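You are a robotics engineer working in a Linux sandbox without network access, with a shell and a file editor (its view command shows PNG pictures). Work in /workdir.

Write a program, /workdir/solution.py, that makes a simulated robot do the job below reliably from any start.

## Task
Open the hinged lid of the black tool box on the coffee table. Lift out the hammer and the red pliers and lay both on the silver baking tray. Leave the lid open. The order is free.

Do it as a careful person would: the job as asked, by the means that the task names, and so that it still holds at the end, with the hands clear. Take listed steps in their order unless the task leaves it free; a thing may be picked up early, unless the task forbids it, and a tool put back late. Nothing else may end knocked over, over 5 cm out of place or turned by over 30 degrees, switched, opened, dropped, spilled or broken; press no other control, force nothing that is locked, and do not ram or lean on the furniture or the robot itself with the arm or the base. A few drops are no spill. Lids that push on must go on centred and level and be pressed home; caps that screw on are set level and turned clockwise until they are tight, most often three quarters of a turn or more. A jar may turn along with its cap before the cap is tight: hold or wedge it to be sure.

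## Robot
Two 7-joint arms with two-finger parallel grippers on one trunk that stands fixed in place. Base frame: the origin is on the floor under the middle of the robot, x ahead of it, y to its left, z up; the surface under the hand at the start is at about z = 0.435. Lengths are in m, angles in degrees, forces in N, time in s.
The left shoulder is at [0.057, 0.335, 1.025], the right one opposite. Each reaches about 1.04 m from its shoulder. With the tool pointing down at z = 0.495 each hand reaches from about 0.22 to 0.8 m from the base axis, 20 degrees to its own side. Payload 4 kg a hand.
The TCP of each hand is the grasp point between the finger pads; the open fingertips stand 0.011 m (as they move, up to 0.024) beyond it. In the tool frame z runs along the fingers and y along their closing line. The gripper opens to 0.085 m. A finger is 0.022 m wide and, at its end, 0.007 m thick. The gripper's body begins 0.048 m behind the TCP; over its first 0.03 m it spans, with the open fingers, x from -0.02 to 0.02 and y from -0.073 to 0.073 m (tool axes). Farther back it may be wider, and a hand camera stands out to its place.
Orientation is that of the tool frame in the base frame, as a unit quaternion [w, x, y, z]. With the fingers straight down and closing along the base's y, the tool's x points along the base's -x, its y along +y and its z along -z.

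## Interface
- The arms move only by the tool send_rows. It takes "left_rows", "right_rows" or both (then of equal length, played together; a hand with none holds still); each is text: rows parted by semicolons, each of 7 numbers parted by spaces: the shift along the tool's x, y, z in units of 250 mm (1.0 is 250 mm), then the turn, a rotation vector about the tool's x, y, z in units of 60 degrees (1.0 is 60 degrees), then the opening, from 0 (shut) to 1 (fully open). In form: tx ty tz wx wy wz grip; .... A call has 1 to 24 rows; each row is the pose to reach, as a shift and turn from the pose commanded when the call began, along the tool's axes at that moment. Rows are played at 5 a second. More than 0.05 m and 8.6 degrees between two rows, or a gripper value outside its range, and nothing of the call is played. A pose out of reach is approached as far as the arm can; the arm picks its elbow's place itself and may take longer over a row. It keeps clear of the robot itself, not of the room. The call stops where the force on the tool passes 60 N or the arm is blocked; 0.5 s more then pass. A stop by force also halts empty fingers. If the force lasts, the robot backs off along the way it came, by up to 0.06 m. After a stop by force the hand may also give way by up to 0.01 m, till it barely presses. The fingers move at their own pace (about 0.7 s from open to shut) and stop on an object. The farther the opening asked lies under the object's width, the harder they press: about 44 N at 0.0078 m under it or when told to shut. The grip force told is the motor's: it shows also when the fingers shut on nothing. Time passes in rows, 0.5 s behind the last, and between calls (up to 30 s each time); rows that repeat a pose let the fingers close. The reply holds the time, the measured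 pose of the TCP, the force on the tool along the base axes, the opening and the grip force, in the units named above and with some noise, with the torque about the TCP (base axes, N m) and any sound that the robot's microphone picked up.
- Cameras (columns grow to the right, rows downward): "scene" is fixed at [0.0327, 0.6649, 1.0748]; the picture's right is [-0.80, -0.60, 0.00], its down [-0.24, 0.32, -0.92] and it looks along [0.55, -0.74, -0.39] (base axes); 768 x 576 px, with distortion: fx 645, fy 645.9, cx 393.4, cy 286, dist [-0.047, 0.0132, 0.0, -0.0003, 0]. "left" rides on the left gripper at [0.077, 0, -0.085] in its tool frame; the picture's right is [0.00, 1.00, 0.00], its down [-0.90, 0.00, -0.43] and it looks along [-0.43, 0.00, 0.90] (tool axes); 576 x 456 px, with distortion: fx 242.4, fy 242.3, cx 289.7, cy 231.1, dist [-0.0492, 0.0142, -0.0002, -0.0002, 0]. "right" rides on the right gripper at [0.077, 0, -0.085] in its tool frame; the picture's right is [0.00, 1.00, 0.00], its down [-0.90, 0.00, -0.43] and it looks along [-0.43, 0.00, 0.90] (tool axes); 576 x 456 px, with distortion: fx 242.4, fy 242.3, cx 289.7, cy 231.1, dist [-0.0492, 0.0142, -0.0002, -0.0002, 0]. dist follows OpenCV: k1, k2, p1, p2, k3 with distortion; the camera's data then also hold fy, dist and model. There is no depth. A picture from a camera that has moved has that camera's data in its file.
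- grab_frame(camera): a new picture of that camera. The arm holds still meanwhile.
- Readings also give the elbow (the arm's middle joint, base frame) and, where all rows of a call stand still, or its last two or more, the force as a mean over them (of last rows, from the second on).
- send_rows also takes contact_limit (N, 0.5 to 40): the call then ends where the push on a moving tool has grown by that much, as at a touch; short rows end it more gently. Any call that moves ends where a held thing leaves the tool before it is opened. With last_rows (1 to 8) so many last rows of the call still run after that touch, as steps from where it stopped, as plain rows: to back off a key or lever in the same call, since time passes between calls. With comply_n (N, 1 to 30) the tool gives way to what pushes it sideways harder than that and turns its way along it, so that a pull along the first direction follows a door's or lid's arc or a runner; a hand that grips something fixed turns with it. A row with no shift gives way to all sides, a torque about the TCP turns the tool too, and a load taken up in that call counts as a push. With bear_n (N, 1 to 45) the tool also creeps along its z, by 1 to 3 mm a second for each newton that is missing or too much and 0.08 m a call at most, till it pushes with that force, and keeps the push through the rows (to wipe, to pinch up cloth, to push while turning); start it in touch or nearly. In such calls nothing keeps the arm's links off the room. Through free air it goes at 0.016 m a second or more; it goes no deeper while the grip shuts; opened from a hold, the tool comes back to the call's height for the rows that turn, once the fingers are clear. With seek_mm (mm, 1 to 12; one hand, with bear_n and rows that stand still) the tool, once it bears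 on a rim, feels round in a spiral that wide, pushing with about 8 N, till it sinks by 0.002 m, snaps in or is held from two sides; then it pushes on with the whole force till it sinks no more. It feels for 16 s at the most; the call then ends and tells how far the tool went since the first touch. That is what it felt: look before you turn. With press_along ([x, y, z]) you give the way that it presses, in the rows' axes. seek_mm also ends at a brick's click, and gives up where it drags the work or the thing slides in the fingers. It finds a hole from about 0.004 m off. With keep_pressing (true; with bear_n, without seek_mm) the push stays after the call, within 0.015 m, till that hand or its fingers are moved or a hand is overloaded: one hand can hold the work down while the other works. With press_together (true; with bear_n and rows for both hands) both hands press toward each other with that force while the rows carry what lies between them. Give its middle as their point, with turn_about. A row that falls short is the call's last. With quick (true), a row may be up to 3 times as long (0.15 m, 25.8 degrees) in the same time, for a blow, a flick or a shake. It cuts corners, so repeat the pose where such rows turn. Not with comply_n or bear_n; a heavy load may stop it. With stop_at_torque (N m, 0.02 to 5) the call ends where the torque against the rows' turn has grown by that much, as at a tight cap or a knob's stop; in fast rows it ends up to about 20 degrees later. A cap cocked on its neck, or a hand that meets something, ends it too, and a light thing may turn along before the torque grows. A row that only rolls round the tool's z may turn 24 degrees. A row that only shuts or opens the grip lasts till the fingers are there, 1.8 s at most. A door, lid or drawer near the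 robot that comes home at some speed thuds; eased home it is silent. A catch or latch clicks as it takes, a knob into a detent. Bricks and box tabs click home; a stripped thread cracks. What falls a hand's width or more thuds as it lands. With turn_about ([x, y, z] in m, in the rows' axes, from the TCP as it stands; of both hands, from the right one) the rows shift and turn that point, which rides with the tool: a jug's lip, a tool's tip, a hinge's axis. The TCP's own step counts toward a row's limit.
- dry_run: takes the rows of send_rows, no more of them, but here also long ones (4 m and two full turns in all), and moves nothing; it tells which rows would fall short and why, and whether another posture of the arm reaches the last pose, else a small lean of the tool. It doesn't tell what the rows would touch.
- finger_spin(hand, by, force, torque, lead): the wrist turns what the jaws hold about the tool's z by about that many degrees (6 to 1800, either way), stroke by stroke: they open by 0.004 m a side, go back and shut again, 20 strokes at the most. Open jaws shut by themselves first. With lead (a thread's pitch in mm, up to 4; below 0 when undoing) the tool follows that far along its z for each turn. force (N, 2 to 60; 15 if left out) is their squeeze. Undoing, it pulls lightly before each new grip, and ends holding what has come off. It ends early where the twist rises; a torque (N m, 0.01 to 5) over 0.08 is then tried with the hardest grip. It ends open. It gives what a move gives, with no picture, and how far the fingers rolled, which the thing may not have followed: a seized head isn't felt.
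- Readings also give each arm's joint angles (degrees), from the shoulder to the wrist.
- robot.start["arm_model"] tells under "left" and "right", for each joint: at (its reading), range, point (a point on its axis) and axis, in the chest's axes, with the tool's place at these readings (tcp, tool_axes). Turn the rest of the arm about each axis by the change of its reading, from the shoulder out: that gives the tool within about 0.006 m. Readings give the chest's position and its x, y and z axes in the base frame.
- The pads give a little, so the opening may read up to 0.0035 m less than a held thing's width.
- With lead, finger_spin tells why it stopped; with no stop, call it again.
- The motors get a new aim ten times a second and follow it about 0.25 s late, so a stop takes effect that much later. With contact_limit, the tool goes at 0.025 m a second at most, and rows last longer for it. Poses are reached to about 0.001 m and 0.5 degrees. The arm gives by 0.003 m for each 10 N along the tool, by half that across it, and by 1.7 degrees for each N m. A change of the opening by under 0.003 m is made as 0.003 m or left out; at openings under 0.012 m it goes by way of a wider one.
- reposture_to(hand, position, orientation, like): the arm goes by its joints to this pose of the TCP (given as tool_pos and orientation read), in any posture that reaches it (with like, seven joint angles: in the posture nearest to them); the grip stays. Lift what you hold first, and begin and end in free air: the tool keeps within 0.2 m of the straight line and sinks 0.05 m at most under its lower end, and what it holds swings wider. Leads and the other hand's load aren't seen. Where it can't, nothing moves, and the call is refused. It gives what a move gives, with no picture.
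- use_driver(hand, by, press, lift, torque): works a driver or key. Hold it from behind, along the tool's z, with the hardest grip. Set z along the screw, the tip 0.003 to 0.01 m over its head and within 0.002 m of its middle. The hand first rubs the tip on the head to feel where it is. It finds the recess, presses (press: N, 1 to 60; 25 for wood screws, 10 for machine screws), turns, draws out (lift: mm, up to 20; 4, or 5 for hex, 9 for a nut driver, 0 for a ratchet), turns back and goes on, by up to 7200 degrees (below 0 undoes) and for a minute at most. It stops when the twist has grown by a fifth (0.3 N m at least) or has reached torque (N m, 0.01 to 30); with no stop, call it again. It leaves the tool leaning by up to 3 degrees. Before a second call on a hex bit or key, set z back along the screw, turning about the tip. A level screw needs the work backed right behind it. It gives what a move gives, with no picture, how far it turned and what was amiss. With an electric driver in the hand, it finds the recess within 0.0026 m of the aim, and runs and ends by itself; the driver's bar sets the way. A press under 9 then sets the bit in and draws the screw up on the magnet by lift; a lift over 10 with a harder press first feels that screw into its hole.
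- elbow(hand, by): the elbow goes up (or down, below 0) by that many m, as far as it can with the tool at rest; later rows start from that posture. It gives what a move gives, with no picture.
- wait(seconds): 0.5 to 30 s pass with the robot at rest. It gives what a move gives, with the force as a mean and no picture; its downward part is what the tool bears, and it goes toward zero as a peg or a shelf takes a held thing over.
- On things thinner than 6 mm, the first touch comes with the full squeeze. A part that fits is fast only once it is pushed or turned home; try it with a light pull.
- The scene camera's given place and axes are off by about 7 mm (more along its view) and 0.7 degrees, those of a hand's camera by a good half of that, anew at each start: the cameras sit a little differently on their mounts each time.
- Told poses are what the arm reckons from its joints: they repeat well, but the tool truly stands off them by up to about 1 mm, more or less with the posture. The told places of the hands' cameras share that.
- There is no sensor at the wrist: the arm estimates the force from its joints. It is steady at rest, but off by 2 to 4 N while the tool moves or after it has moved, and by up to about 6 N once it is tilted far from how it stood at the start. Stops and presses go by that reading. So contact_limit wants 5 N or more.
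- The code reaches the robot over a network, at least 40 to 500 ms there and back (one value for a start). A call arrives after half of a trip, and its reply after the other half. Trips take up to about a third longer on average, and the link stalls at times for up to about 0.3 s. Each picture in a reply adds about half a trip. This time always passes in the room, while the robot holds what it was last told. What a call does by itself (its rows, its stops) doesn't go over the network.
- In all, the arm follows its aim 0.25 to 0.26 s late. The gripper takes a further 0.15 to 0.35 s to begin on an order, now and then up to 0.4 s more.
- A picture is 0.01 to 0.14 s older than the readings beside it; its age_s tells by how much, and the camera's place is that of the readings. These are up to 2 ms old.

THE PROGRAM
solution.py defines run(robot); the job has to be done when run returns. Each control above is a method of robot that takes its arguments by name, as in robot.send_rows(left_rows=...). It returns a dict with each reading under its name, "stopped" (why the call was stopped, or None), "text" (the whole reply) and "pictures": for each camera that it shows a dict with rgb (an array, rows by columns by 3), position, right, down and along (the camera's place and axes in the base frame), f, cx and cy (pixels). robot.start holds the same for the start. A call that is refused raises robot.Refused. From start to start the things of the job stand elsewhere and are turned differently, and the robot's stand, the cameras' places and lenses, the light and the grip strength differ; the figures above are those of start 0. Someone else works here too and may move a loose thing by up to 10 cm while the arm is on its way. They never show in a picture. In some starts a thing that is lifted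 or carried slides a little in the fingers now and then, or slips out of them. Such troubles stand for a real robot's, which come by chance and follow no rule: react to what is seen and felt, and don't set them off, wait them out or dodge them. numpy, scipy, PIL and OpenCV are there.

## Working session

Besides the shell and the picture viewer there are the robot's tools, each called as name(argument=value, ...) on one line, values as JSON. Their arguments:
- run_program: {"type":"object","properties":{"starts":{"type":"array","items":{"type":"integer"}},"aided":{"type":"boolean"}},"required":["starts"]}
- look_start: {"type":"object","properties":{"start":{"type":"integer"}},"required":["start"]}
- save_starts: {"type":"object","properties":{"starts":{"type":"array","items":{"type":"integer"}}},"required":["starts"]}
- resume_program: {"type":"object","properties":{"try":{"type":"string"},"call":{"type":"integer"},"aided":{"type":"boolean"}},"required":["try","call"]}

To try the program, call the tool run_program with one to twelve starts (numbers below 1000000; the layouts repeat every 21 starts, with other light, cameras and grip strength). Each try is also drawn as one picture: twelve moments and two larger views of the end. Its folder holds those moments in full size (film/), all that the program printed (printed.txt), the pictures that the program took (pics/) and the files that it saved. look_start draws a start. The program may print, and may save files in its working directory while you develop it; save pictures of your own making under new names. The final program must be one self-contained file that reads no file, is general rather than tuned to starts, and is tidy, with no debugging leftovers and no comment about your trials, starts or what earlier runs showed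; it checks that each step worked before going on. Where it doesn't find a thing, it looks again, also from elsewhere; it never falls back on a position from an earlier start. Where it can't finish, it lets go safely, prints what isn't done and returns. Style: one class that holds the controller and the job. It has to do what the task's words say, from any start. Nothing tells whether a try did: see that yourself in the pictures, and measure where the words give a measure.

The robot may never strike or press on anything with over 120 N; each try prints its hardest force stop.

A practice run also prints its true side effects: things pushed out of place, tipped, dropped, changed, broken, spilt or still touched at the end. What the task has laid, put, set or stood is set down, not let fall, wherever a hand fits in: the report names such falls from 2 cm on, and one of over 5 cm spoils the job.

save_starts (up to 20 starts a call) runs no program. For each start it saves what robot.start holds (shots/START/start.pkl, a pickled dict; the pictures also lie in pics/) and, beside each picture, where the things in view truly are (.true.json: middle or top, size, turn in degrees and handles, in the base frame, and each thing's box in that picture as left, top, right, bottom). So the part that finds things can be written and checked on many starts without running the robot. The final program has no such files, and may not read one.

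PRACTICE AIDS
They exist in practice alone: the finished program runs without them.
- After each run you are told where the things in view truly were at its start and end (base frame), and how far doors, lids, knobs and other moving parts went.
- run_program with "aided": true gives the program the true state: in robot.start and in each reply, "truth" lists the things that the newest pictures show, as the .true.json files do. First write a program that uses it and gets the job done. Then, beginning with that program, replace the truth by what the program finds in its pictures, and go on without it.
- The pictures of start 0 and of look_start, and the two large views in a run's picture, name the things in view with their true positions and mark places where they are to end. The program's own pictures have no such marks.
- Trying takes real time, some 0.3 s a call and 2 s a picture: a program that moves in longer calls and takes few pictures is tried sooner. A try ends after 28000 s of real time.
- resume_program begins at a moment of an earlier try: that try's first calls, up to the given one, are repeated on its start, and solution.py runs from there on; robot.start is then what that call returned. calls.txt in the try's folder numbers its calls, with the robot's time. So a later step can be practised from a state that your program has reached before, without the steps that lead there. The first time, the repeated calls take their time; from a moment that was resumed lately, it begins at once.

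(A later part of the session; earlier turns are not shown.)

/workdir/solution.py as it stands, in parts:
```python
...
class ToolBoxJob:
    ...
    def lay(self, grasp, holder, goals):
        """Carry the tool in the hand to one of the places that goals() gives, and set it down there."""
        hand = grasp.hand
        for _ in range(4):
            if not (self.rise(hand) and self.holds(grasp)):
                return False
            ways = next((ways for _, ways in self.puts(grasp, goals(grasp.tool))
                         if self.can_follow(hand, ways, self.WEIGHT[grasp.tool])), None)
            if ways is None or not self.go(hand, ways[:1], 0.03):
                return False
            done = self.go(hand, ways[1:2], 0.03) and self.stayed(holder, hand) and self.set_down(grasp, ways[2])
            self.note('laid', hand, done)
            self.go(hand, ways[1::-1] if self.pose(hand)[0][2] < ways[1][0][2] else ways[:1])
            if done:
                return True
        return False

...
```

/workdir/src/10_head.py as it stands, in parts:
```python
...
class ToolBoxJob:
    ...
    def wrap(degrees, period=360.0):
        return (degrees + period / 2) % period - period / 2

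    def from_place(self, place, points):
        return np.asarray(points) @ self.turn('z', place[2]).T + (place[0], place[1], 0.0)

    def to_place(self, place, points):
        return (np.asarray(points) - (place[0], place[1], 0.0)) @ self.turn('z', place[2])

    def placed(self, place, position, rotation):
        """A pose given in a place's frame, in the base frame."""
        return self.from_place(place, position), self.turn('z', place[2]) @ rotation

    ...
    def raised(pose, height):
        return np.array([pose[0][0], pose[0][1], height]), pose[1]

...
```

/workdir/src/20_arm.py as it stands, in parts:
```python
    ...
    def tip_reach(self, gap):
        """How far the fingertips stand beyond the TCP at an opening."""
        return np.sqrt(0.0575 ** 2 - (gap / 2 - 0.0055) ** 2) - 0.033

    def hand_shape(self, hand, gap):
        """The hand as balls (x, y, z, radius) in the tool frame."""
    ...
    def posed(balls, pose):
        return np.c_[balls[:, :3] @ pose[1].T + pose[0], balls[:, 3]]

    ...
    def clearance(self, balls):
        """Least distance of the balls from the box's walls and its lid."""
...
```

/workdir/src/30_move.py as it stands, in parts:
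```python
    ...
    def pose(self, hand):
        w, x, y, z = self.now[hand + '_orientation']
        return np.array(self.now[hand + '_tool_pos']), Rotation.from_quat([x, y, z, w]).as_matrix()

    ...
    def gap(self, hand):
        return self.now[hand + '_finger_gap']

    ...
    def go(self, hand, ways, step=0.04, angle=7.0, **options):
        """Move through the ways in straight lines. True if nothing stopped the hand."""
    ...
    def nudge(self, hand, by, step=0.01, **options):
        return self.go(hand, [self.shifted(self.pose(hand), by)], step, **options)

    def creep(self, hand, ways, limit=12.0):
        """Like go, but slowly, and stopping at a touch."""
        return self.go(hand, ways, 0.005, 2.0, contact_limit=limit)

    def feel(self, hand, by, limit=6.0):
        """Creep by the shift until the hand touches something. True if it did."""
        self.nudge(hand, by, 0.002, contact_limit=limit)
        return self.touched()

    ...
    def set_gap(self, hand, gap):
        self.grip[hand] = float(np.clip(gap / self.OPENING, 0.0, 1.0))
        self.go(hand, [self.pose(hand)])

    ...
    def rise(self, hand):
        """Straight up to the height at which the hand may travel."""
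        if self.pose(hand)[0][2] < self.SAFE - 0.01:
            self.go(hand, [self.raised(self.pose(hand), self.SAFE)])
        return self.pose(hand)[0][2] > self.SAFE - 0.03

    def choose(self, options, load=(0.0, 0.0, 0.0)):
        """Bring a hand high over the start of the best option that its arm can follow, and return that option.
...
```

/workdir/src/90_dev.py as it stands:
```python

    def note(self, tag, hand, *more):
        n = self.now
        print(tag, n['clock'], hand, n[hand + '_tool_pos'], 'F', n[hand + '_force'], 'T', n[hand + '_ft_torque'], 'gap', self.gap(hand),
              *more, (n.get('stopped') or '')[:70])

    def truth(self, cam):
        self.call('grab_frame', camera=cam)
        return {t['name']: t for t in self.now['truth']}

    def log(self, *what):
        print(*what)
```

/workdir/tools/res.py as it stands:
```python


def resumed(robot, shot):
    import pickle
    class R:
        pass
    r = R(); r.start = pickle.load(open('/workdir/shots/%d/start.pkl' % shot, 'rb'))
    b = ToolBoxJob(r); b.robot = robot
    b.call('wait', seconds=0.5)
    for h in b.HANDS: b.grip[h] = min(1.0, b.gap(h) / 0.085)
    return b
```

```bash
cd /workdir && head -75 runs/023_start119/printed.txt | cut -c1-200; ls runs/023_start119 runs/023_start119/film; sed -n 95,140p runs/023_start119/calls.txt | tr '\n' ';'
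```

```text
spot box [0.696 0.161 0.   ] 0.0
spot tray [ 0.676 -0.155  4.   ] (0, [0.435, 0.453])
choose right 0.09 0.09 [4.0, 54.0, -30.0, 60.0, 25.0, 72.0, 149.0]
spot tray [ 0.676 -0.155  4.   ] (0, [0.435, 0.453])
choose left 0.12 0.12 [4.0, 56.0, -30.0, 54.0, 26.0, 75.0, 151.0]
choose right 0.13 0.0 [-20.0, 18.0, 10.0, 101.0, -4.0, 61.0, -148.0]
spot box [0.696 0.16  0.   ] 0.0
choose right 0.2 0.15 [2.0, 54.0, -30.0, 72.0, -13.0, 47.0, 79.0]
choose left 0.13 0.0 [-20.0, 18.0, 10.0, 101.0, -4.0, 61.0, -148.0]
spot box [0.696 0.16  0.   ] 0.0
stayed box [0. 0. 0.]
choose left 1.44 -0.17 [-48.0, 76.0, -60.0, 69.0, -4.0, 60.0, 114.0]
spot box [0.696 0.16  0.   ] 0.0
stayed box [0. 0. 0.]
pry 108.1 left [0.6645, 0.2645, 0.5379] F [-2.7, 25.5, -0.7] T [0.17, -0.02, -0.95] gap 0.0863 [-36.5, 110.1, -54.3, 44.0, 2.8, 57.1, 133.3] [[-76.5, 87.3, 531.9], [16.8, 91.6, 552.0]] 
pry 113.6 left [0.6635, 0.2602, 0.5525] F [-2.0, 29.3, -4.6] T [0.75, 0.08, -1.11] gap 0.0863 [-46.1, 112.8, -60.7, 59.7, 7.3, 41.2, 152.1] [[-72.5, 83.1, 531.0], [8.0, 87.1, 582.1]] 
choose left 0.07 0.06 [4.0, 57.0, -30.0, 54.0, 26.0, 75.0, 151.0]
choose right 0.13 0.0 [-20.0, 18.0, 10.0, 101.0, -4.0, 61.0, -148.0]
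spot box [ 0.699  0.16  -2.   ] 0.0
choose right 1.04 0.19 [63.0, 61.0, 35.0, 58.0, -2.0, 40.0, 127.0]
choose left 0.13 0.0 [-20.0, 18.0, 10.0, 101.0, -4.0, 61.0, -148.0]
spot box [ 0.699  0.16  -2.   ] 0.0
stayed box [0. 0. 0.]
bar 182.8 right [0.6679, 0.1579, 0.6452] F [-0.5, -1.2, 0.5] T [-0.12, 0.07, -0.1] gap 0.0221 
bar up 185.1 right [0.6677, 0.1471, 0.6563] F [0.7, 1.7, -4.2] T [-0.09, 0.09, -0.02] gap 0.0221 [-0.5 -1.2  0.5] 9.260270961322139 
swung 194.5 right [0.6599, -0.0472, 0.6482] F [0.7, 4.8, -6.5] T [-0.45, 0.2, 0.15] gap 0.0221 102.19145785281017 
choose left 0.23 0.23 [4.0, 57.0, -30.0, 53.0, 26.0, 75.0, 151.0]
spot box [ 0.698  0.158 -2.   ] 105.0
choose left 0.01 0.0 [4.0, 57.0, -30.0, 53.0, 26.0, 75.0, 151.0]
spot box [ 0.698  0.158 -2.   ] 105.0
spot pliers [ 0.6997  0.217  -2.    ] (1, [0.437, 0.456])
spot hammer [ 0.697  0.133 -2.   ] (0, [0.439, 0.47])
choose left 3.3 1.43 [37.0, 41.0, 35.0, 89.0, -38.0, 51.0, 13.0]
choose left 3.3 1.43 [23.0, 38.0, 10.0, 88.0, -17.0, 45.0, -3.0]
choose right 3.42 2.1 [38.0, 62.0, -30.0, 45.0, -136.0, -74.0, 115.0]
choose left 0.13 0.0 [-20.0, 18.0, 10.0, 101.0, -4.0, 61.0, -148.0]
spot hammer [ 0.697  0.133 -2.   ] (0, [0.439, 0.47])
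stayed hammer [0. 0. 0.]
at hammer 263.7 right [0.5955, 0.1376, 0.4684] F [0.8, -1.5, 1.0] T [0.26, 0.14, -0.01] gap 0.0487 [ 0.0004 -0.0006 -0.0001] 
lifted 273.1 right [0.5956, 0.1372, 0.6092] F [1.4, 0.0, -4.0] T [0.05, 0.35, -0.1] gap 0.0248 
spot tray [ 0.676 -0.155  4.   ] (0, [0.435, 0.453])
stayed tray [0. 0. 0.]
down 291.8 right [0.5771, -0.2052, 0.4708] F [0.9, 0.1, -3.7] T [0.09, 0.03, -0.1] gap 0.0244 [-0.0001  0.0002  0.0043] stopped in row 6 (right hand): the force on the tool changed by as muc
down 293.1 right [0.5772, -0.205, 0.47] F [1.9, 2.3, -3.5] T [-0.26, 0.41, -0.12] gap 0.0244 [-0.      0.0004  0.0035] stopped in row 3 (right hand): the force on the tool changed by as muc
laid 296.4 right [0.5769, -0.2054, 0.5205] F [0.6, 1.0, 0.2] T [-0.14, 0.12, -0.02] gap 0.0481 True 
choose right 0.05 0.05 [4.0, 54.0, -30.0, 60.0, 25.0, 72.0, 149.0]
spot tray [ 0.676 -0.155  4.   ] (0, [0.435, 0.453])
spot pliers [ 0.6997  0.217  -2.    ] (1, [0.437, 0.456])
spot hammer [ 0.679 -0.198  4.   ] (0, [0.439, 0.47])
choose left 0.23 0.23 [4.0, 57.0, -30.0, 53.0, 26.0, 75.0, 151.0]
choose right 0.13 0.0 [-20.0, 18.0, 10.0, 101.0, -4.0, 61.0, -148.0]
spot box [ 0.698  0.158 -2.   ] 105.0
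spot hammer [ 0.679 -0.198  4.   ] (0, [0.439, 0.47])
spot pliers [ 0.6997  0.217  -2.    ] (1, [0.437, 0.456])
choose left 4.34 3.31 [15.0, 47.0, -10.0, 74.0, -145.0, -50.0, 150.0]
spot pliers [ 0.6997  0.217  -2.    ] (1, [0.437, 0.456])
stayed pliers [0. 0. 0.]
at pliers 369.0 left [0.6987, 0.1933, 0.4704] F [-0.4, -0.7, 0.1] T [0.03, -0.02, 0.1] gap 0.0283 [-0.0003 -0.0007 -0.0003] 
lifted 377.4 left [0.6993, 0.1943, 0.6087] F [-1.1, 0.6, -2.2] T [-0.14, -0.11, -0.05] gap 0.0164 
laid 385.8 left [0.599, -0.1237, 0.6302] F [-0.6, -1.1, 0.0] T [0.14, 0.02, 0.15] gap 0.0 False stopped in row 9 (left hand): the held thing left the tool; the comman
choose right 0.22 0.22 [4.0, 54.0, -30.0, 60.0, 25.0, 72.0, 149.0]
choose left 0.13 0.0 [-20.0, 18.0, 10.0, 101.0, -4.0, 61.0, -148.0]
spot tray [ 0.676 -0.155  4.   ] (0, [0.435, 0.453])
spot hammer [ 0.679 -0.198  4.   ] (0, [0.439, 0.47])
spot pliers [ 0.6071 -0.071  -6.    ] (1, [0.437, 0.456])
choose right 0.0 0.0 [4.0, 54.0, -30.0, 60.0, 25.0, 72.0, 149.0]
spot tray [ 0.676 -0.155  4.   ] (0, [0.435, 0.453])
spot hammer [ 0.679 -0.198  4.   ] (0, [0.439, 0.47])
spot pliers [ 0.6071 -0.071  -6.    ] (1, [0.437, 0.456])
choose right 0.0 0.0 [4.0, 54.0, -30.0, 60.0, 25.0, 72.0, 149.0]
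spot tray [ 0.676 -0.155  4.   ] (0, [0.435, 0.453])
spot hammer [ 0.679 -0.198  4.   ] (0, [0.439, 0.47])
spot pliers [ 0.6071 -0.071  -6.    ] (1, [0.437, 0.456])
choose right 0.0 0.0 [4.0, 54.0, -30.0, 60.0, 25.0, 72.0, 149.0]
spot tray [ 0.676 -0.155  4.   ] (0, [0.435, 0.453])
runs/023_start119:
calls.txt
film
film.png
look01.pkl
look03.pkl
look04.pkl
look05.pkl
look06.pkl
look07.pkl
look08.pkl
look09.pkl
look10.pkl
look11.pkl
look12.pkl
look13.pkl
look14.pkl
look15.pkl
look16.pkl
look17.pkl
look18.pkl
look19.pkl
look20.pkl
look21.pkl
look22.pkl
pics
printed.txt
solution.py

runs/023_start119/film:
00_0s.png
01_54s.png
02_80s.png
03_102s.png
04_124s.png
05_175s.png
06_215s.png
07_254s.png
08_310s.png
09_346s.png
10_422s.png
11_481s.png
95 296.4 s send_rows;96 299.7 s send_rows;97 301.4 s send_rows;98 310.3 s reposture_to;99 310.5 s dry_run;100 312.2 s send_rows;101 312.4 s grab_frame;102 328.4 s reposture_to;103 328.6 s dry_run;104 344.5 s reposture_to;105 344.7 s dry_run;106 345.6 s send_rows;107 345.8 s grab_frame;108 356.2 s reposture_to;109 356.4 s dry_run;110 357.9 s send_rows;111 359.8 s send_rows;112 360.0 s grab_frame;113 361.6 s send_rows;114 367.1 s send_rows;115 369.0 s send_rows;116 370.5 s send_rows;117 376.0 s send_rows;118 377.4 s send_rows;119 379.7 s send_rows;120 380.0 s dry_run;121 383.3 s send_rows;122 385.8 s send_rows;123 388.1 s send_rows;124 389.6 s send_rows;125 406.1 s reposture_to;126 406.3 s dry_run;127 422.0 s reposture_to;128 422.2 s dry_run;129 423.1 s send_rows;130 423.3 s grab_frame;131 428.8 s reposture_to;132 429.0 s dry_run;133 429.9 s send_rows;134 430.1 s grab_frame;135 435.6 s reposture_to;136 435.8 s dry_run;137 436.6 s send_rows;138 436.9 s grab_frame;139 442.5 s reposture_to;140 442.7 s dry_run;
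```

View /workdir/runs/023_start119/film.png

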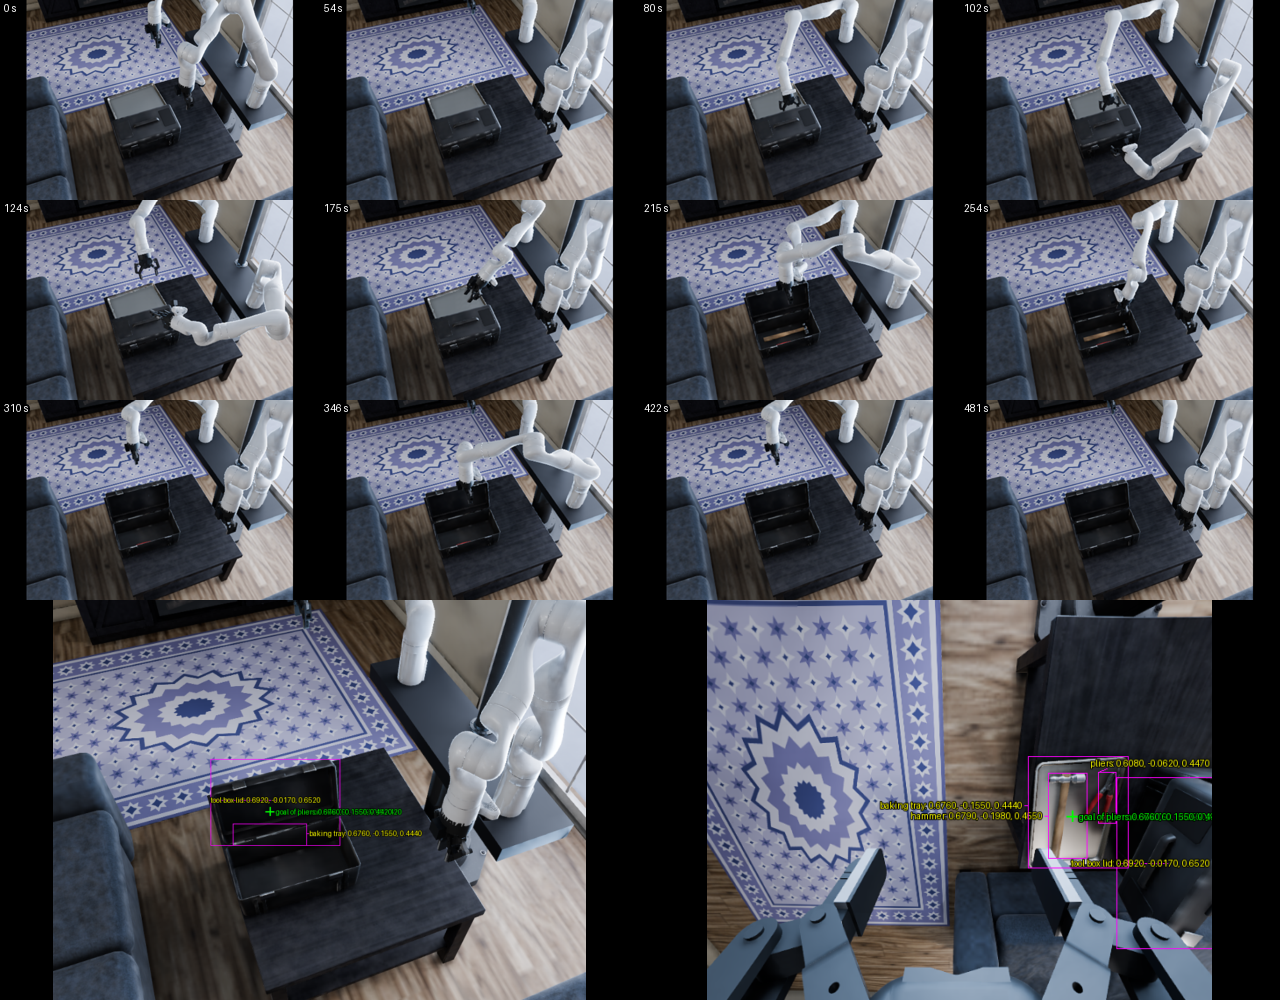

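```bash
cd /workdir && cat > tools/d6.py <<'E'


def run(robot):
    b = resumed(robot, 14); h='left'; b.grip[h]=0.0
    def tell():
        t=b.truth(h).get('pliers'); p=b.pose(h)
        print(b.now['clock'],p[0], 'gap',b.gap(h),b.now[h+'_gripper_force'],t and ((np.array(t['centre'])-p[0]).round(4).tolist(),t['yaw'],t['tilt'],np.round(np.array(t['foot_top_z'])-p[0][2],4)))
    tell()
    b.rise(h); tell()
    for i in range(3):
        b.nudge(h,(-0.08,-0.1,0),0.03); tell()
        b.nudge(h,(0.08,0.1,0),0.03); tell()
E
cat src/10_head.py src/20_arm.py src/30_move.py src/50_lid.py src/90_dev.py tools/res.py tools/d6.py > solution.py
```

```text
(no output)
```

resume_program(try="023_start119", call=118, aided=true)

```text
start 119: the program ran to its end; ended at 394 s after 16 calls; force stops 0; side effects: pliers was dropped, not set down; pliers was let fall 37 cm into its place; picture: runs/024_start119/film.png
truly, at the start (base frame, m): tool box lid middle [0.696, 0.161, 0.602], turned to -0.0 degrees (shut 0.0, open 105.0); baking tray middle [0.676, -0.155, 0.444], turned -176.0 degrees
truly, at the end (base frame, m): tool box lid middle [0.693, -0.017, 0.652], turned to 105.0 degrees (shut 0.0, open 105.0); hammer middle [0.679, -0.198, 0.455], turned -176.0 degrees; baking tray middle [0.676, -0.155, 0.444], turned -176.0 degrees; pliers middle [0.586, 0.165, 0.447], turned -121.0 degrees; tool box middle [0.699, 0.158, 0.496], turned 178.0 degrees
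truly, parts that move: tool box lid turns from 0 (shut) to 105 (open) degrees: -0 at the start, -0 to 105 on the way, 105 at the end
378.6 [0.6992 0.194  0.6081] gap 0.0164 29.6 ([0.0008, 0.031, -0.0241], 179.0, 1, array([-0.0341, -0.0151]))
381.2 [0.7002 0.1933 0.871 ] gap 0.0155 30.2 ([-0.0022, 0.0317, -0.026], 180.0, 2, array([-0.037, -0.014]))
383.2 [0.6203 0.0938 0.8711] gap 0.0155 30.2 ([-0.0023, 0.0312, -0.0261], -180.0, 3, array([-0.0381, -0.0131]))
385.2 [0.7003 0.193  0.8702] gap 0.0155 30.0 ([-0.0023, 0.033, -0.0262], -180.0, 3, array([-0.0372, -0.0142]))
387.2 [0.6198 0.0929 0.8696] gap 0.0155 29.9 ([-0.0028, 0.0321, -0.0256], -180.0, 3, array([-0.0376, -0.0136]))
389.2 [0.7007 0.1929 0.8698] gap 0.0155 29.8 ([-0.0027, 0.0321, -0.0258], -180.0, 3, array([-0.0368, -0.0138]))
391.2 [0.6224 0.0952 0.8706] gap 0.0 22.1 ([-0.0574, 0.0798, -0.4146], -116.0, 93, array([-0.4426, -0.3876]))
393.2 [0.7017 0.1949 0.8703] gap 0.0 21.7 ([-0.1157, -0.0299, -0.4233], -121.0, 1, array([-0.4333, -0.4143]))
```

```bash
cd /workdir && cat > tools/d6.py <<'E'


def run(robot):
    b = resumed(robot, 14); h='left'; b.grip[h]=0.0
    b.places['box']=np.array([0.698,0.158,-2.0]); b.lid_angle=105
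    def tell():
        t=b.truth(h).get('pliers'); p=b.pose(h)
        print(b.now['clock'],p[0], 'gap',b.gap(h),b.now[h+'_gripper_force'],t and ((np.array(t['centre'])-p[0]).round(4).tolist(),t['yaw'],t['tilt'],np.round(np.array(t['foot_top_z'])-p[0][2],4)))
        return t
    tell()
    b.nudge(h,(0,0,0.005)); b.nudge(h,(-0.03,-0.045,0),0.005); b.feel(h,(0,0,-0.02),8); b.set_gap(h,0.028); b.nudge(h,(0,0,0.05)); t=tell()
    P=np.array([*t['centre'][:2],b.wrap(t['yaw'],180)]); P[:2]=b.from_place(P,(0,-0.009,0))[:2]
    print(b.to_place(b.places['box'],P*[1,1,0]))
    R=b.DOWN
    g=b.placed(P,np.array([-0.008,0,0.440])-R@(0,0,b.tip_reach(0.044)),R)
    print(b.clearance(b.posed(b.hand_shape(h,0.064),g)))
    b.rise(h); b.set_gap(h,0.064); print(bool(b.choose([(0,h,[g])])))
    b.go(h,[b.raised(g,0.6)]); b.creep(h,[g]); b.note('at',h); b.set_gap(h,0); b.note('shut',h); tell()
    b.nudge(h,(0,0,0.14),0.005); tell()
    b.rise(h); tell()
    for i in range(8):
        b.nudge(h,(-0.08,-0.03,0),0.02); tell()
        b.nudge(h,(0.08,0.03,0),0.02); tell()
        if b.gap(h)<0.005: break
E
cat src/10_head.py src/20_arm.py src/30_move.py src/50_lid.py src/90_dev.py tools/res.py tools/d6.py > solution.py
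```

```text
(no output)
```

resume_program(try="023_start119", call=115, aided=true)

```text
start 119: the program ran to its end; ended at 417 s after 25 calls; force stops 0; side effects: none; picture: runs/025_start119/film.png
truly, at the start (base frame, m): tool box lid middle [0.696, 0.161, 0.602], turned to -0.0 degrees (shut 0.0, open 105.0); baking tray middle [0.676, -0.155, 0.444], turned -176.0 degrees
truly, at the end (base frame, m): tool box lid middle [0.692, -0.017, 0.652], turned to 105.0 degrees (shut 0.0, open 105.0); hammer middle [0.679, -0.198, 0.455], turned -176.0 degrees; baking tray middle [0.676, -0.155, 0.444], turned -176.0 degrees; pliers middle [0.7, 0.227, 0.447], turned 178.0 degrees; tool box middle [0.698, 0.158, 0.497], turned 178.0 degrees
truly, parts that move: tool box lid turns from 0 (shut) to 105 (open) degrees: -0 at the start, -0 to 105 on the way, 105 at the end
370.2 [0.6987 0.1933 0.4708] gap 0.0283 0.1 ([0.0013, 0.0327, -0.0238], 178.0, 1, array([-0.0338, -0.0148]))
381.3 [0.6697 0.1482 0.5144] gap 0.0279 0.1 ([0.0303, 0.0788, -0.0674], 178.0, 1, array([-0.0774, -0.0584]))
[-0.00040928  0.06002777  0.        ]
-0.010027766057722595
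choose left 0.38 0 [-6.0, 61.0, -45.0, 52.0, -141.0, -79.0, -27.0]
True
at 401.5 left [0.6914, 0.217, 0.5695] F [0.2, 0.9, 1.2] T [-0.25, 0.02, 0.23] gap 0.064 stopped in row 9 (left hand): the force on the tool changed by as much
shut 403.4 left [0.6911, 0.2174, 0.5691] F [0.2, -0.6, -0.5] T [-0.07, 0.11, -0.03] gap 0.0 
403.4 [0.6911 0.2174 0.5691] gap 0.0 24.4 ([0.0089, 0.0096, -0.1221], 178.0, 1, array([-0.1321, -0.1131]))
410.9 [0.6913 0.2183 0.7094] gap 0.0 24.2 ([0.0087, 0.0087, -0.2624], 178.0, 1, array([-0.2724, -0.2534]))
412.9 [0.6916 0.2189 0.8697] gap 0.0 24.2 ([0.0084, 0.0081, -0.4227], 178.0, 1, array([-0.4327, -0.4137]))
414.9 [0.612  0.1891 0.8704] gap 0.0 24.0 ([0.088, 0.0379, -0.4234], 178.0, 1, array([-0.4334, -0.4144]))
416.9 [0.6922 0.2188 0.8691] gap 0.0 24.0 ([0.0078, 0.0082, -0.4221], 178.0, 1, array([-0.4321, -0.4131]))
```

resume_program(try="023_start119", call=116, aided=true)

```text
start 119: the program ran to its end; ended at 450 s after 54 calls; force stops 0; side effects: pliers/arm is still touched; picture: runs/026_start119/film.png
truly, at the start (base frame, m): tool box lid middle [0.696, 0.161, 0.602], turned to -0.0 degrees (shut 0.0, open 105.0); baking tray middle [0.676, -0.155, 0.444], turned -176.0 degrees
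truly, at the end (base frame, m): tool box lid middle [0.692, -0.016, 0.652], turned to 105.0 degrees (shut 0.0, open 105.0); hammer middle [0.679, -0.198, 0.455], turned -176.0 degrees; baking tray middle [0.676, -0.155, 0.444], turned -176.0 degrees; pliers middle [0.605, 0.213, 0.853], turned -168.0 degrees; tool box middle [0.698, 0.158, 0.497], turned 178.0 degrees
truly, parts that move: tool box lid turns from 0 (shut) to 105 (open) degrees: -0 at the start, -0 to 105 on the way, 105 at the end
83 0.1 ([0.0016, 0.0304, -0.074], 178.0, 1, array([-0.084, -0.065]))
[-0.02875073  0.01200941  0.        ]
0.01389058771324992
choose left 0.15 0 [2.0, 55.0, -30.0, 59.0, 25.0, 73.0, 153.0]
True
at 404.3 left [0.6605, 0.1719, 0.4623] F [-1.1, 0.7, 0.8] T [-0.1, -0.2, 0.09] gap 0.0645 
shut 406.2 left [0.6613, 0.1719, 0.4631] F [0.5, -0.3, 2.3] T [-0.15, -0.07, 0.05] gap 0.0137 
406.2 [0.6613 0.1719 0.4631] gap 0.0137 29.8 ([-0.0583, 0.0441, -0.0161], -167.0, 1, array([-0.0261, -0.0071]))
413.5 [0.6607 0.1721 0.6018] gap 0.0137 29.7 ([-0.0577, 0.0439, -0.0168], -167.0, 1, array([-0.0258, -0.0068]))
416.6 [0.6616 0.1718 0.8695] gap 0.0137 30.1 ([-0.0576, 0.0422, -0.0165], -168.0, 1, array([-0.0255, -0.0075]))
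418.6 [0.5812 0.1419 0.8701] gap 0.0137 29.6 ([-0.0572, 0.0421, -0.0171], -168.0, 1, array([-0.0261, -0.0071]))
421.4 [0.6614 0.1714 0.8702] gap 0.0137 29.8 ([-0.0574, 0.0426, -0.0162], -168.0, 1, array([-0.0252, -0.0072]))
423.5 [0.5819 0.1408 0.8705] gap 0.0137 30.1 ([-0.0569, 0.0422, -0.0165], -168.0, 1, array([-0.0255, -0.0075]))
425.5 [0.6614 0.1712 0.8702] gap 0.0137 29.8 ([-0.0574, 0.0428, -0.0162], -168.0, 1, array([-0.0252, -0.0072]))
427.5 [0.5816 0.1415 0.871 ] gap 0.0137 29.5 ([-0.0576, 0.0425, -0.017], -168.0, 1, array([-0.026, -0.007]))
429.6 [0.661  0.1712 0.8698] gap 0.0137 29.8 ([-0.057, 0.0418, -0.0158], -168.0, 1, array([-0.0248, -0.0068]))
431.6 [0.5812 0.1412 0.8707] gap 0.0137 29.9 ([-0.0572, 0.0418, -0.0167], -168.0, 1, array([-0.0267, -0.0077]))
433.6 [0.661  0.1715 0.8694] gap 0.0137 30.1 ([-0.057, 0.0425, -0.0164], -168.0, 1, array([-0.0254, -0.0064]))
435.7 [0.5812 0.1412 0.87  ] gap 0.0137 29.9 ([-0.0572, 0.0418, -0.017], -168.0, 1, array([-0.026, -0.007]))
437.7 [0.6613 0.1716 0.8695] gap 0.0137 29.5 ([-0.0563, 0.0424, -0.0165], -168.0, 1, array([-0.0255, -0.0065]))
439.9 [0.581  0.1409 0.8706] gap 0.0137 29.7 ([-0.057, 0.0421, -0.0166], -168.0, 1, array([-0.0266, -0.0076]))
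441.9 [0.6613 0.1712 0.8696] gap 0.0137 29.8 ([-0.0573, 0.0418, -0.0166], -168.0, 1, array([-0.0256, -0.0066]))
443.8 [0.5815 0.1409 0.8703] gap 0.0137 29.7 ([-0.0565, 0.0421, -0.0173], -168.0, 1, array([-0.0263, -0.0073]))
445.8 [0.6614 0.1719 0.8688] gap 0.0137 29.2 ([-0.0564, 0.0421, -0.0158], -168.0, 1, array([-0.0258, -0.0068]))
447.8 [0.5815 0.1413 0.8702] gap 0.0137 30.2 ([-0.0565, 0.0427, -0.0172], -168.0, 1, array([-0.0262, -0.0072]))
449.8 [0.6619 0.1711 0.8689] gap 0.0137 30.2 ([-0.0569, 0.0419, -0.0169], -168.0, 1, array([-0.0259, -0.0069]))
```

```bash
cd /workdir && python3 - <<'E'
s=open('tools/d6.py').read()
s=s.replace("b.rise(h); b.set_gap(h,0.064); print(bool(b.choose([(0,h,[g])])))","b.rise(h); tell(); b.set_gap(h,0.064); print(bool(b.choose([(0,h,[g])]))); tell()")
s=s.replace("b.go(h,[b.raised(g,0.6)]); b.creep(h,[g]); b.note('at',h);","b.go(h,[b.raised(g,0.68)]); tell(); b.go(h,[b.raised(g,0.6)]); tell(); b.creep(h,[b.raised(g,0.53)]); tell(); b.creep(h,[g]); tell(); b.note('at',h);")
s=s.replace("range(8)","range(4)")
s=s.replace("t and ((np.array","t and (t['centre'],(np.array")
open('tools/d6.py','w').write(s)
E
cat src/10_head.py src/20_arm.py src/30_move.py src/50_lid.py src/90_dev.py tools/res.py tools/d6.py > solution.py
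```

```text
(no output)
```

resume_program(try="023_start119", call=116, aided=true)

```text
start 119: the program ran to its end; ended at 423 s after 32 calls; force stops 0; side effects: pliers was let fall 5 cm into its place; picture: runs/027_start119/film.png
truly, at the start (base frame, m): tool box lid middle [0.696, 0.161, 0.602], turned to -0.0 degrees (shut 0.0, open 105.0); baking tray middle [0.676, -0.155, 0.444], turned -176.0 degrees
truly, at the end (base frame, m): tool box lid middle [0.692, -0.017, 0.652], turned to 105.0 degrees (shut 0.0, open 105.0); hammer middle [0.679, -0.198, 0.455], turned -176.0 degrees; baking tray middle [0.676, -0.155, 0.444], turned -176.0 degrees; pliers middle [0.612, 0.206, 0.447], turned -164.0 degrees; tool box middle [0.698, 0.158, 0.496], turned 178.0 degrees
truly, parts that move: tool box lid turns from 0 (shut) to 105 (open) degrees: -0 at the start, -0 to 105 on the way, 105 at the end
371.7 [0.6985 0.1937 0.4711] gap 0.0164 30.2 ([0.7, 0.225, 0.447], [0.0015, 0.0313, -0.0241], 179.0, 1, array([-0.0341, -0.0151]))
380.8 [0.6685 0.1498 0.5213] gap 0.0283 0.1 ([0.669, 0.18, 0.447], [0.0005, 0.0302, -0.0743], 178.0, 1, array([-0.0843, -0.0653]))
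[-0.02975012  0.01197451  0.        ]
0.013925487209952424
384.4 [0.6697 0.1479 0.8686] gap 0.0283 0.0 ([0.669, 0.18, 0.447], [-0.0007, 0.0321, -0.4216], 178.0, 1, array([-0.4316, -0.4126]))
choose left 0.14 0 [2.0, 54.0, -30.0, 59.0, 25.0, 72.0, 153.0]
True
396.8 [0.6609 0.1707 0.8694] gap 0.0645 0.0 ([0.669, 0.18, 0.447], [0.0081, 0.0093, -0.4224], 178.0, 1, array([-0.4324, -0.4134]))
399.1 [0.6609 0.1723 0.6802] gap 0.0645 0.1 ([0.669, 0.18, 0.447], [0.0081, 0.0077, -0.2332], 178.0, 1, array([-0.2432, -0.2242]))
400.7 [0.6614 0.1716 0.5997] gap 0.0645 0.0 ([0.669, 0.18, 0.447], [0.0076, 0.0084, -0.1527], 178.0, 1, array([-0.1627, -0.1437]))
404.5 [0.6605 0.1715 0.5296] gap 0.0645 0.1 ([0.669, 0.18, 0.447], [0.0085, 0.0085, -0.0826], 178.0, 1, array([-0.0926, -0.0736]))
408.3 [0.661  0.1704 0.4628] gap 0.0645 0.1 ([0.603, 0.212, 0.447], [-0.058, 0.0416, -0.0158], -164.0, 1, array([-0.0258, -0.0068]))
at 408.3 left [0.661, 0.1704, 0.4628] F [0.6, 0.4, 0.6] T [-0.23, 0.19, 0.08] gap 0.0645 
shut 410.5 left [0.6614, 0.1701, 0.4633] F [0.3, 0.1, 0.3] T [-0.21, 0.13, 0.12] gap 0.0141 
410.5 [0.6614 0.1701 0.4633] gap 0.0141 29.3 ([0.603, 0.213, 0.447], [-0.0584, 0.0429, -0.0163], -164.0, 1, array([-0.0263, -0.0073]))
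414.1 [0.6623 0.1706 0.5321] gap 0.0 23.7 ([0.612, 0.206, 0.447], [-0.0503, 0.0354, -0.0851], -164.0, 1, array([-0.0951, -0.0761]))
417.6 [0.6623 0.1701 0.8693] gap 0.0 23.8 ([0.612, 0.206, 0.447], [-0.0503, 0.0359, -0.4223], -164.0, 1, array([-0.4323, -0.4133]))
420.4 [0.5831 0.1395 0.8697] gap 0.0 23.7 ([0.612, 0.206, 0.447], [0.0289, 0.0665, -0.4227], -164.0, 1, array([-0.4327, -0.4137]))
422.5 [0.6623 0.1698 0.8694] gap 0.0 23.5 ([0.612, 0.206, 0.447], [-0.0503, 0.0362, -0.4224], -164.0, 1, array([-0.4324, -0.4134]))
```

```bash
cd /workdir && cat runs/027_start119/printed.txt | cut -c1-170
```

```text
371.7 [0.6985 0.1937 0.4711] gap 0.0164 30.2 ([0.7, 0.225, 0.447], [0.0015, 0.0313, -0.0241], 179.0, 1, array([-0.0341, -0.0151]))
380.8 [0.6685 0.1498 0.5213] gap 0.0283 0.1 ([0.669, 0.18, 0.447], [0.0005, 0.0302, -0.0743], 178.0, 1, array([-0.0843, -0.0653]))
[-0.02975012  0.01197451  0.        ]
0.013925487209952424
384.4 [0.6697 0.1479 0.8686] gap 0.0283 0.0 ([0.669, 0.18, 0.447], [-0.0007, 0.0321, -0.4216], 178.0, 1, array([-0.4316, -0.4126]))
choose left 0.14 0 [2.0, 54.0, -30.0, 59.0, 25.0, 72.0, 153.0]
True
396.8 [0.6609 0.1707 0.8694] gap 0.0645 0.0 ([0.669, 0.18, 0.447], [0.0081, 0.0093, -0.4224], 178.0, 1, array([-0.4324, -0.4134]))
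399.1 [0.6609 0.1723 0.6802] gap 0.0645 0.1 ([0.669, 0.18, 0.447], [0.0081, 0.0077, -0.2332], 178.0, 1, array([-0.2432, -0.2242]))
400.7 [0.6614 0.1716 0.5997] gap 0.0645 0.0 ([0.669, 0.18, 0.447], [0.0076, 0.0084, -0.1527], 178.0, 1, array([-0.1627, -0.1437]))
404.5 [0.6605 0.1715 0.5296] gap 0.0645 0.1 ([0.669, 0.18, 0.447], [0.0085, 0.0085, -0.0826], 178.0, 1, array([-0.0926, -0.0736]))
408.3 [0.661  0.1704 0.4628] gap 0.0645 0.1 ([0.603, 0.212, 0.447], [-0.058, 0.0416, -0.0158], -164.0, 1, array([-0.0258, -0.0068]))
at 408.3 left [0.661, 0.1704, 0.4628] F [0.6, 0.4, 0.6] T [-0.23, 0.19, 0.08] gap 0.0645 
shut 410.5 left [0.6614, 0.1701, 0.4633] F [0.3, 0.1, 0.3] T [-0.21, 0.13, 0.12] gap 0.0141 
410.5 [0.6614 0.1701 0.4633] gap 0.0141 29.3 ([0.603, 0.213, 0.447], [-0.0584, 0.0429, -0.0163], -164.0, 1, array([-0.0263, -0.0073]))
414.1 [0.6623 0.1706 0.5321] gap 0.0 23.7 ([0.612, 0.206, 0.447], [-0.0503, 0.0354, -0.0851], -164.0, 1, array([-0.0951, -0.0761]))
417.6 [0.6623 0.1701 0.8693] gap 0.0 23.8 ([0.612, 0.206, 0.447], [-0.0503, 0.0359, -0.4223], -164.0, 1, array([-0.4323, -0.4133]))
420.4 [0.5831 0.1395 0.8697] gap 0.0 23.7 ([0.612, 0.206, 0.447], [0.0289, 0.0665, -0.4227], -164.0, 1, array([-0.4327, -0.4137]))
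422.5 [0.6623 0.1698 0.8694] gap 0.0 23.5 ([0.612, 0.206, 0.447], [-0.0503, 0.0362, -0.4224], -164.0, 1, array([-0.4324, -0.4134]))
```

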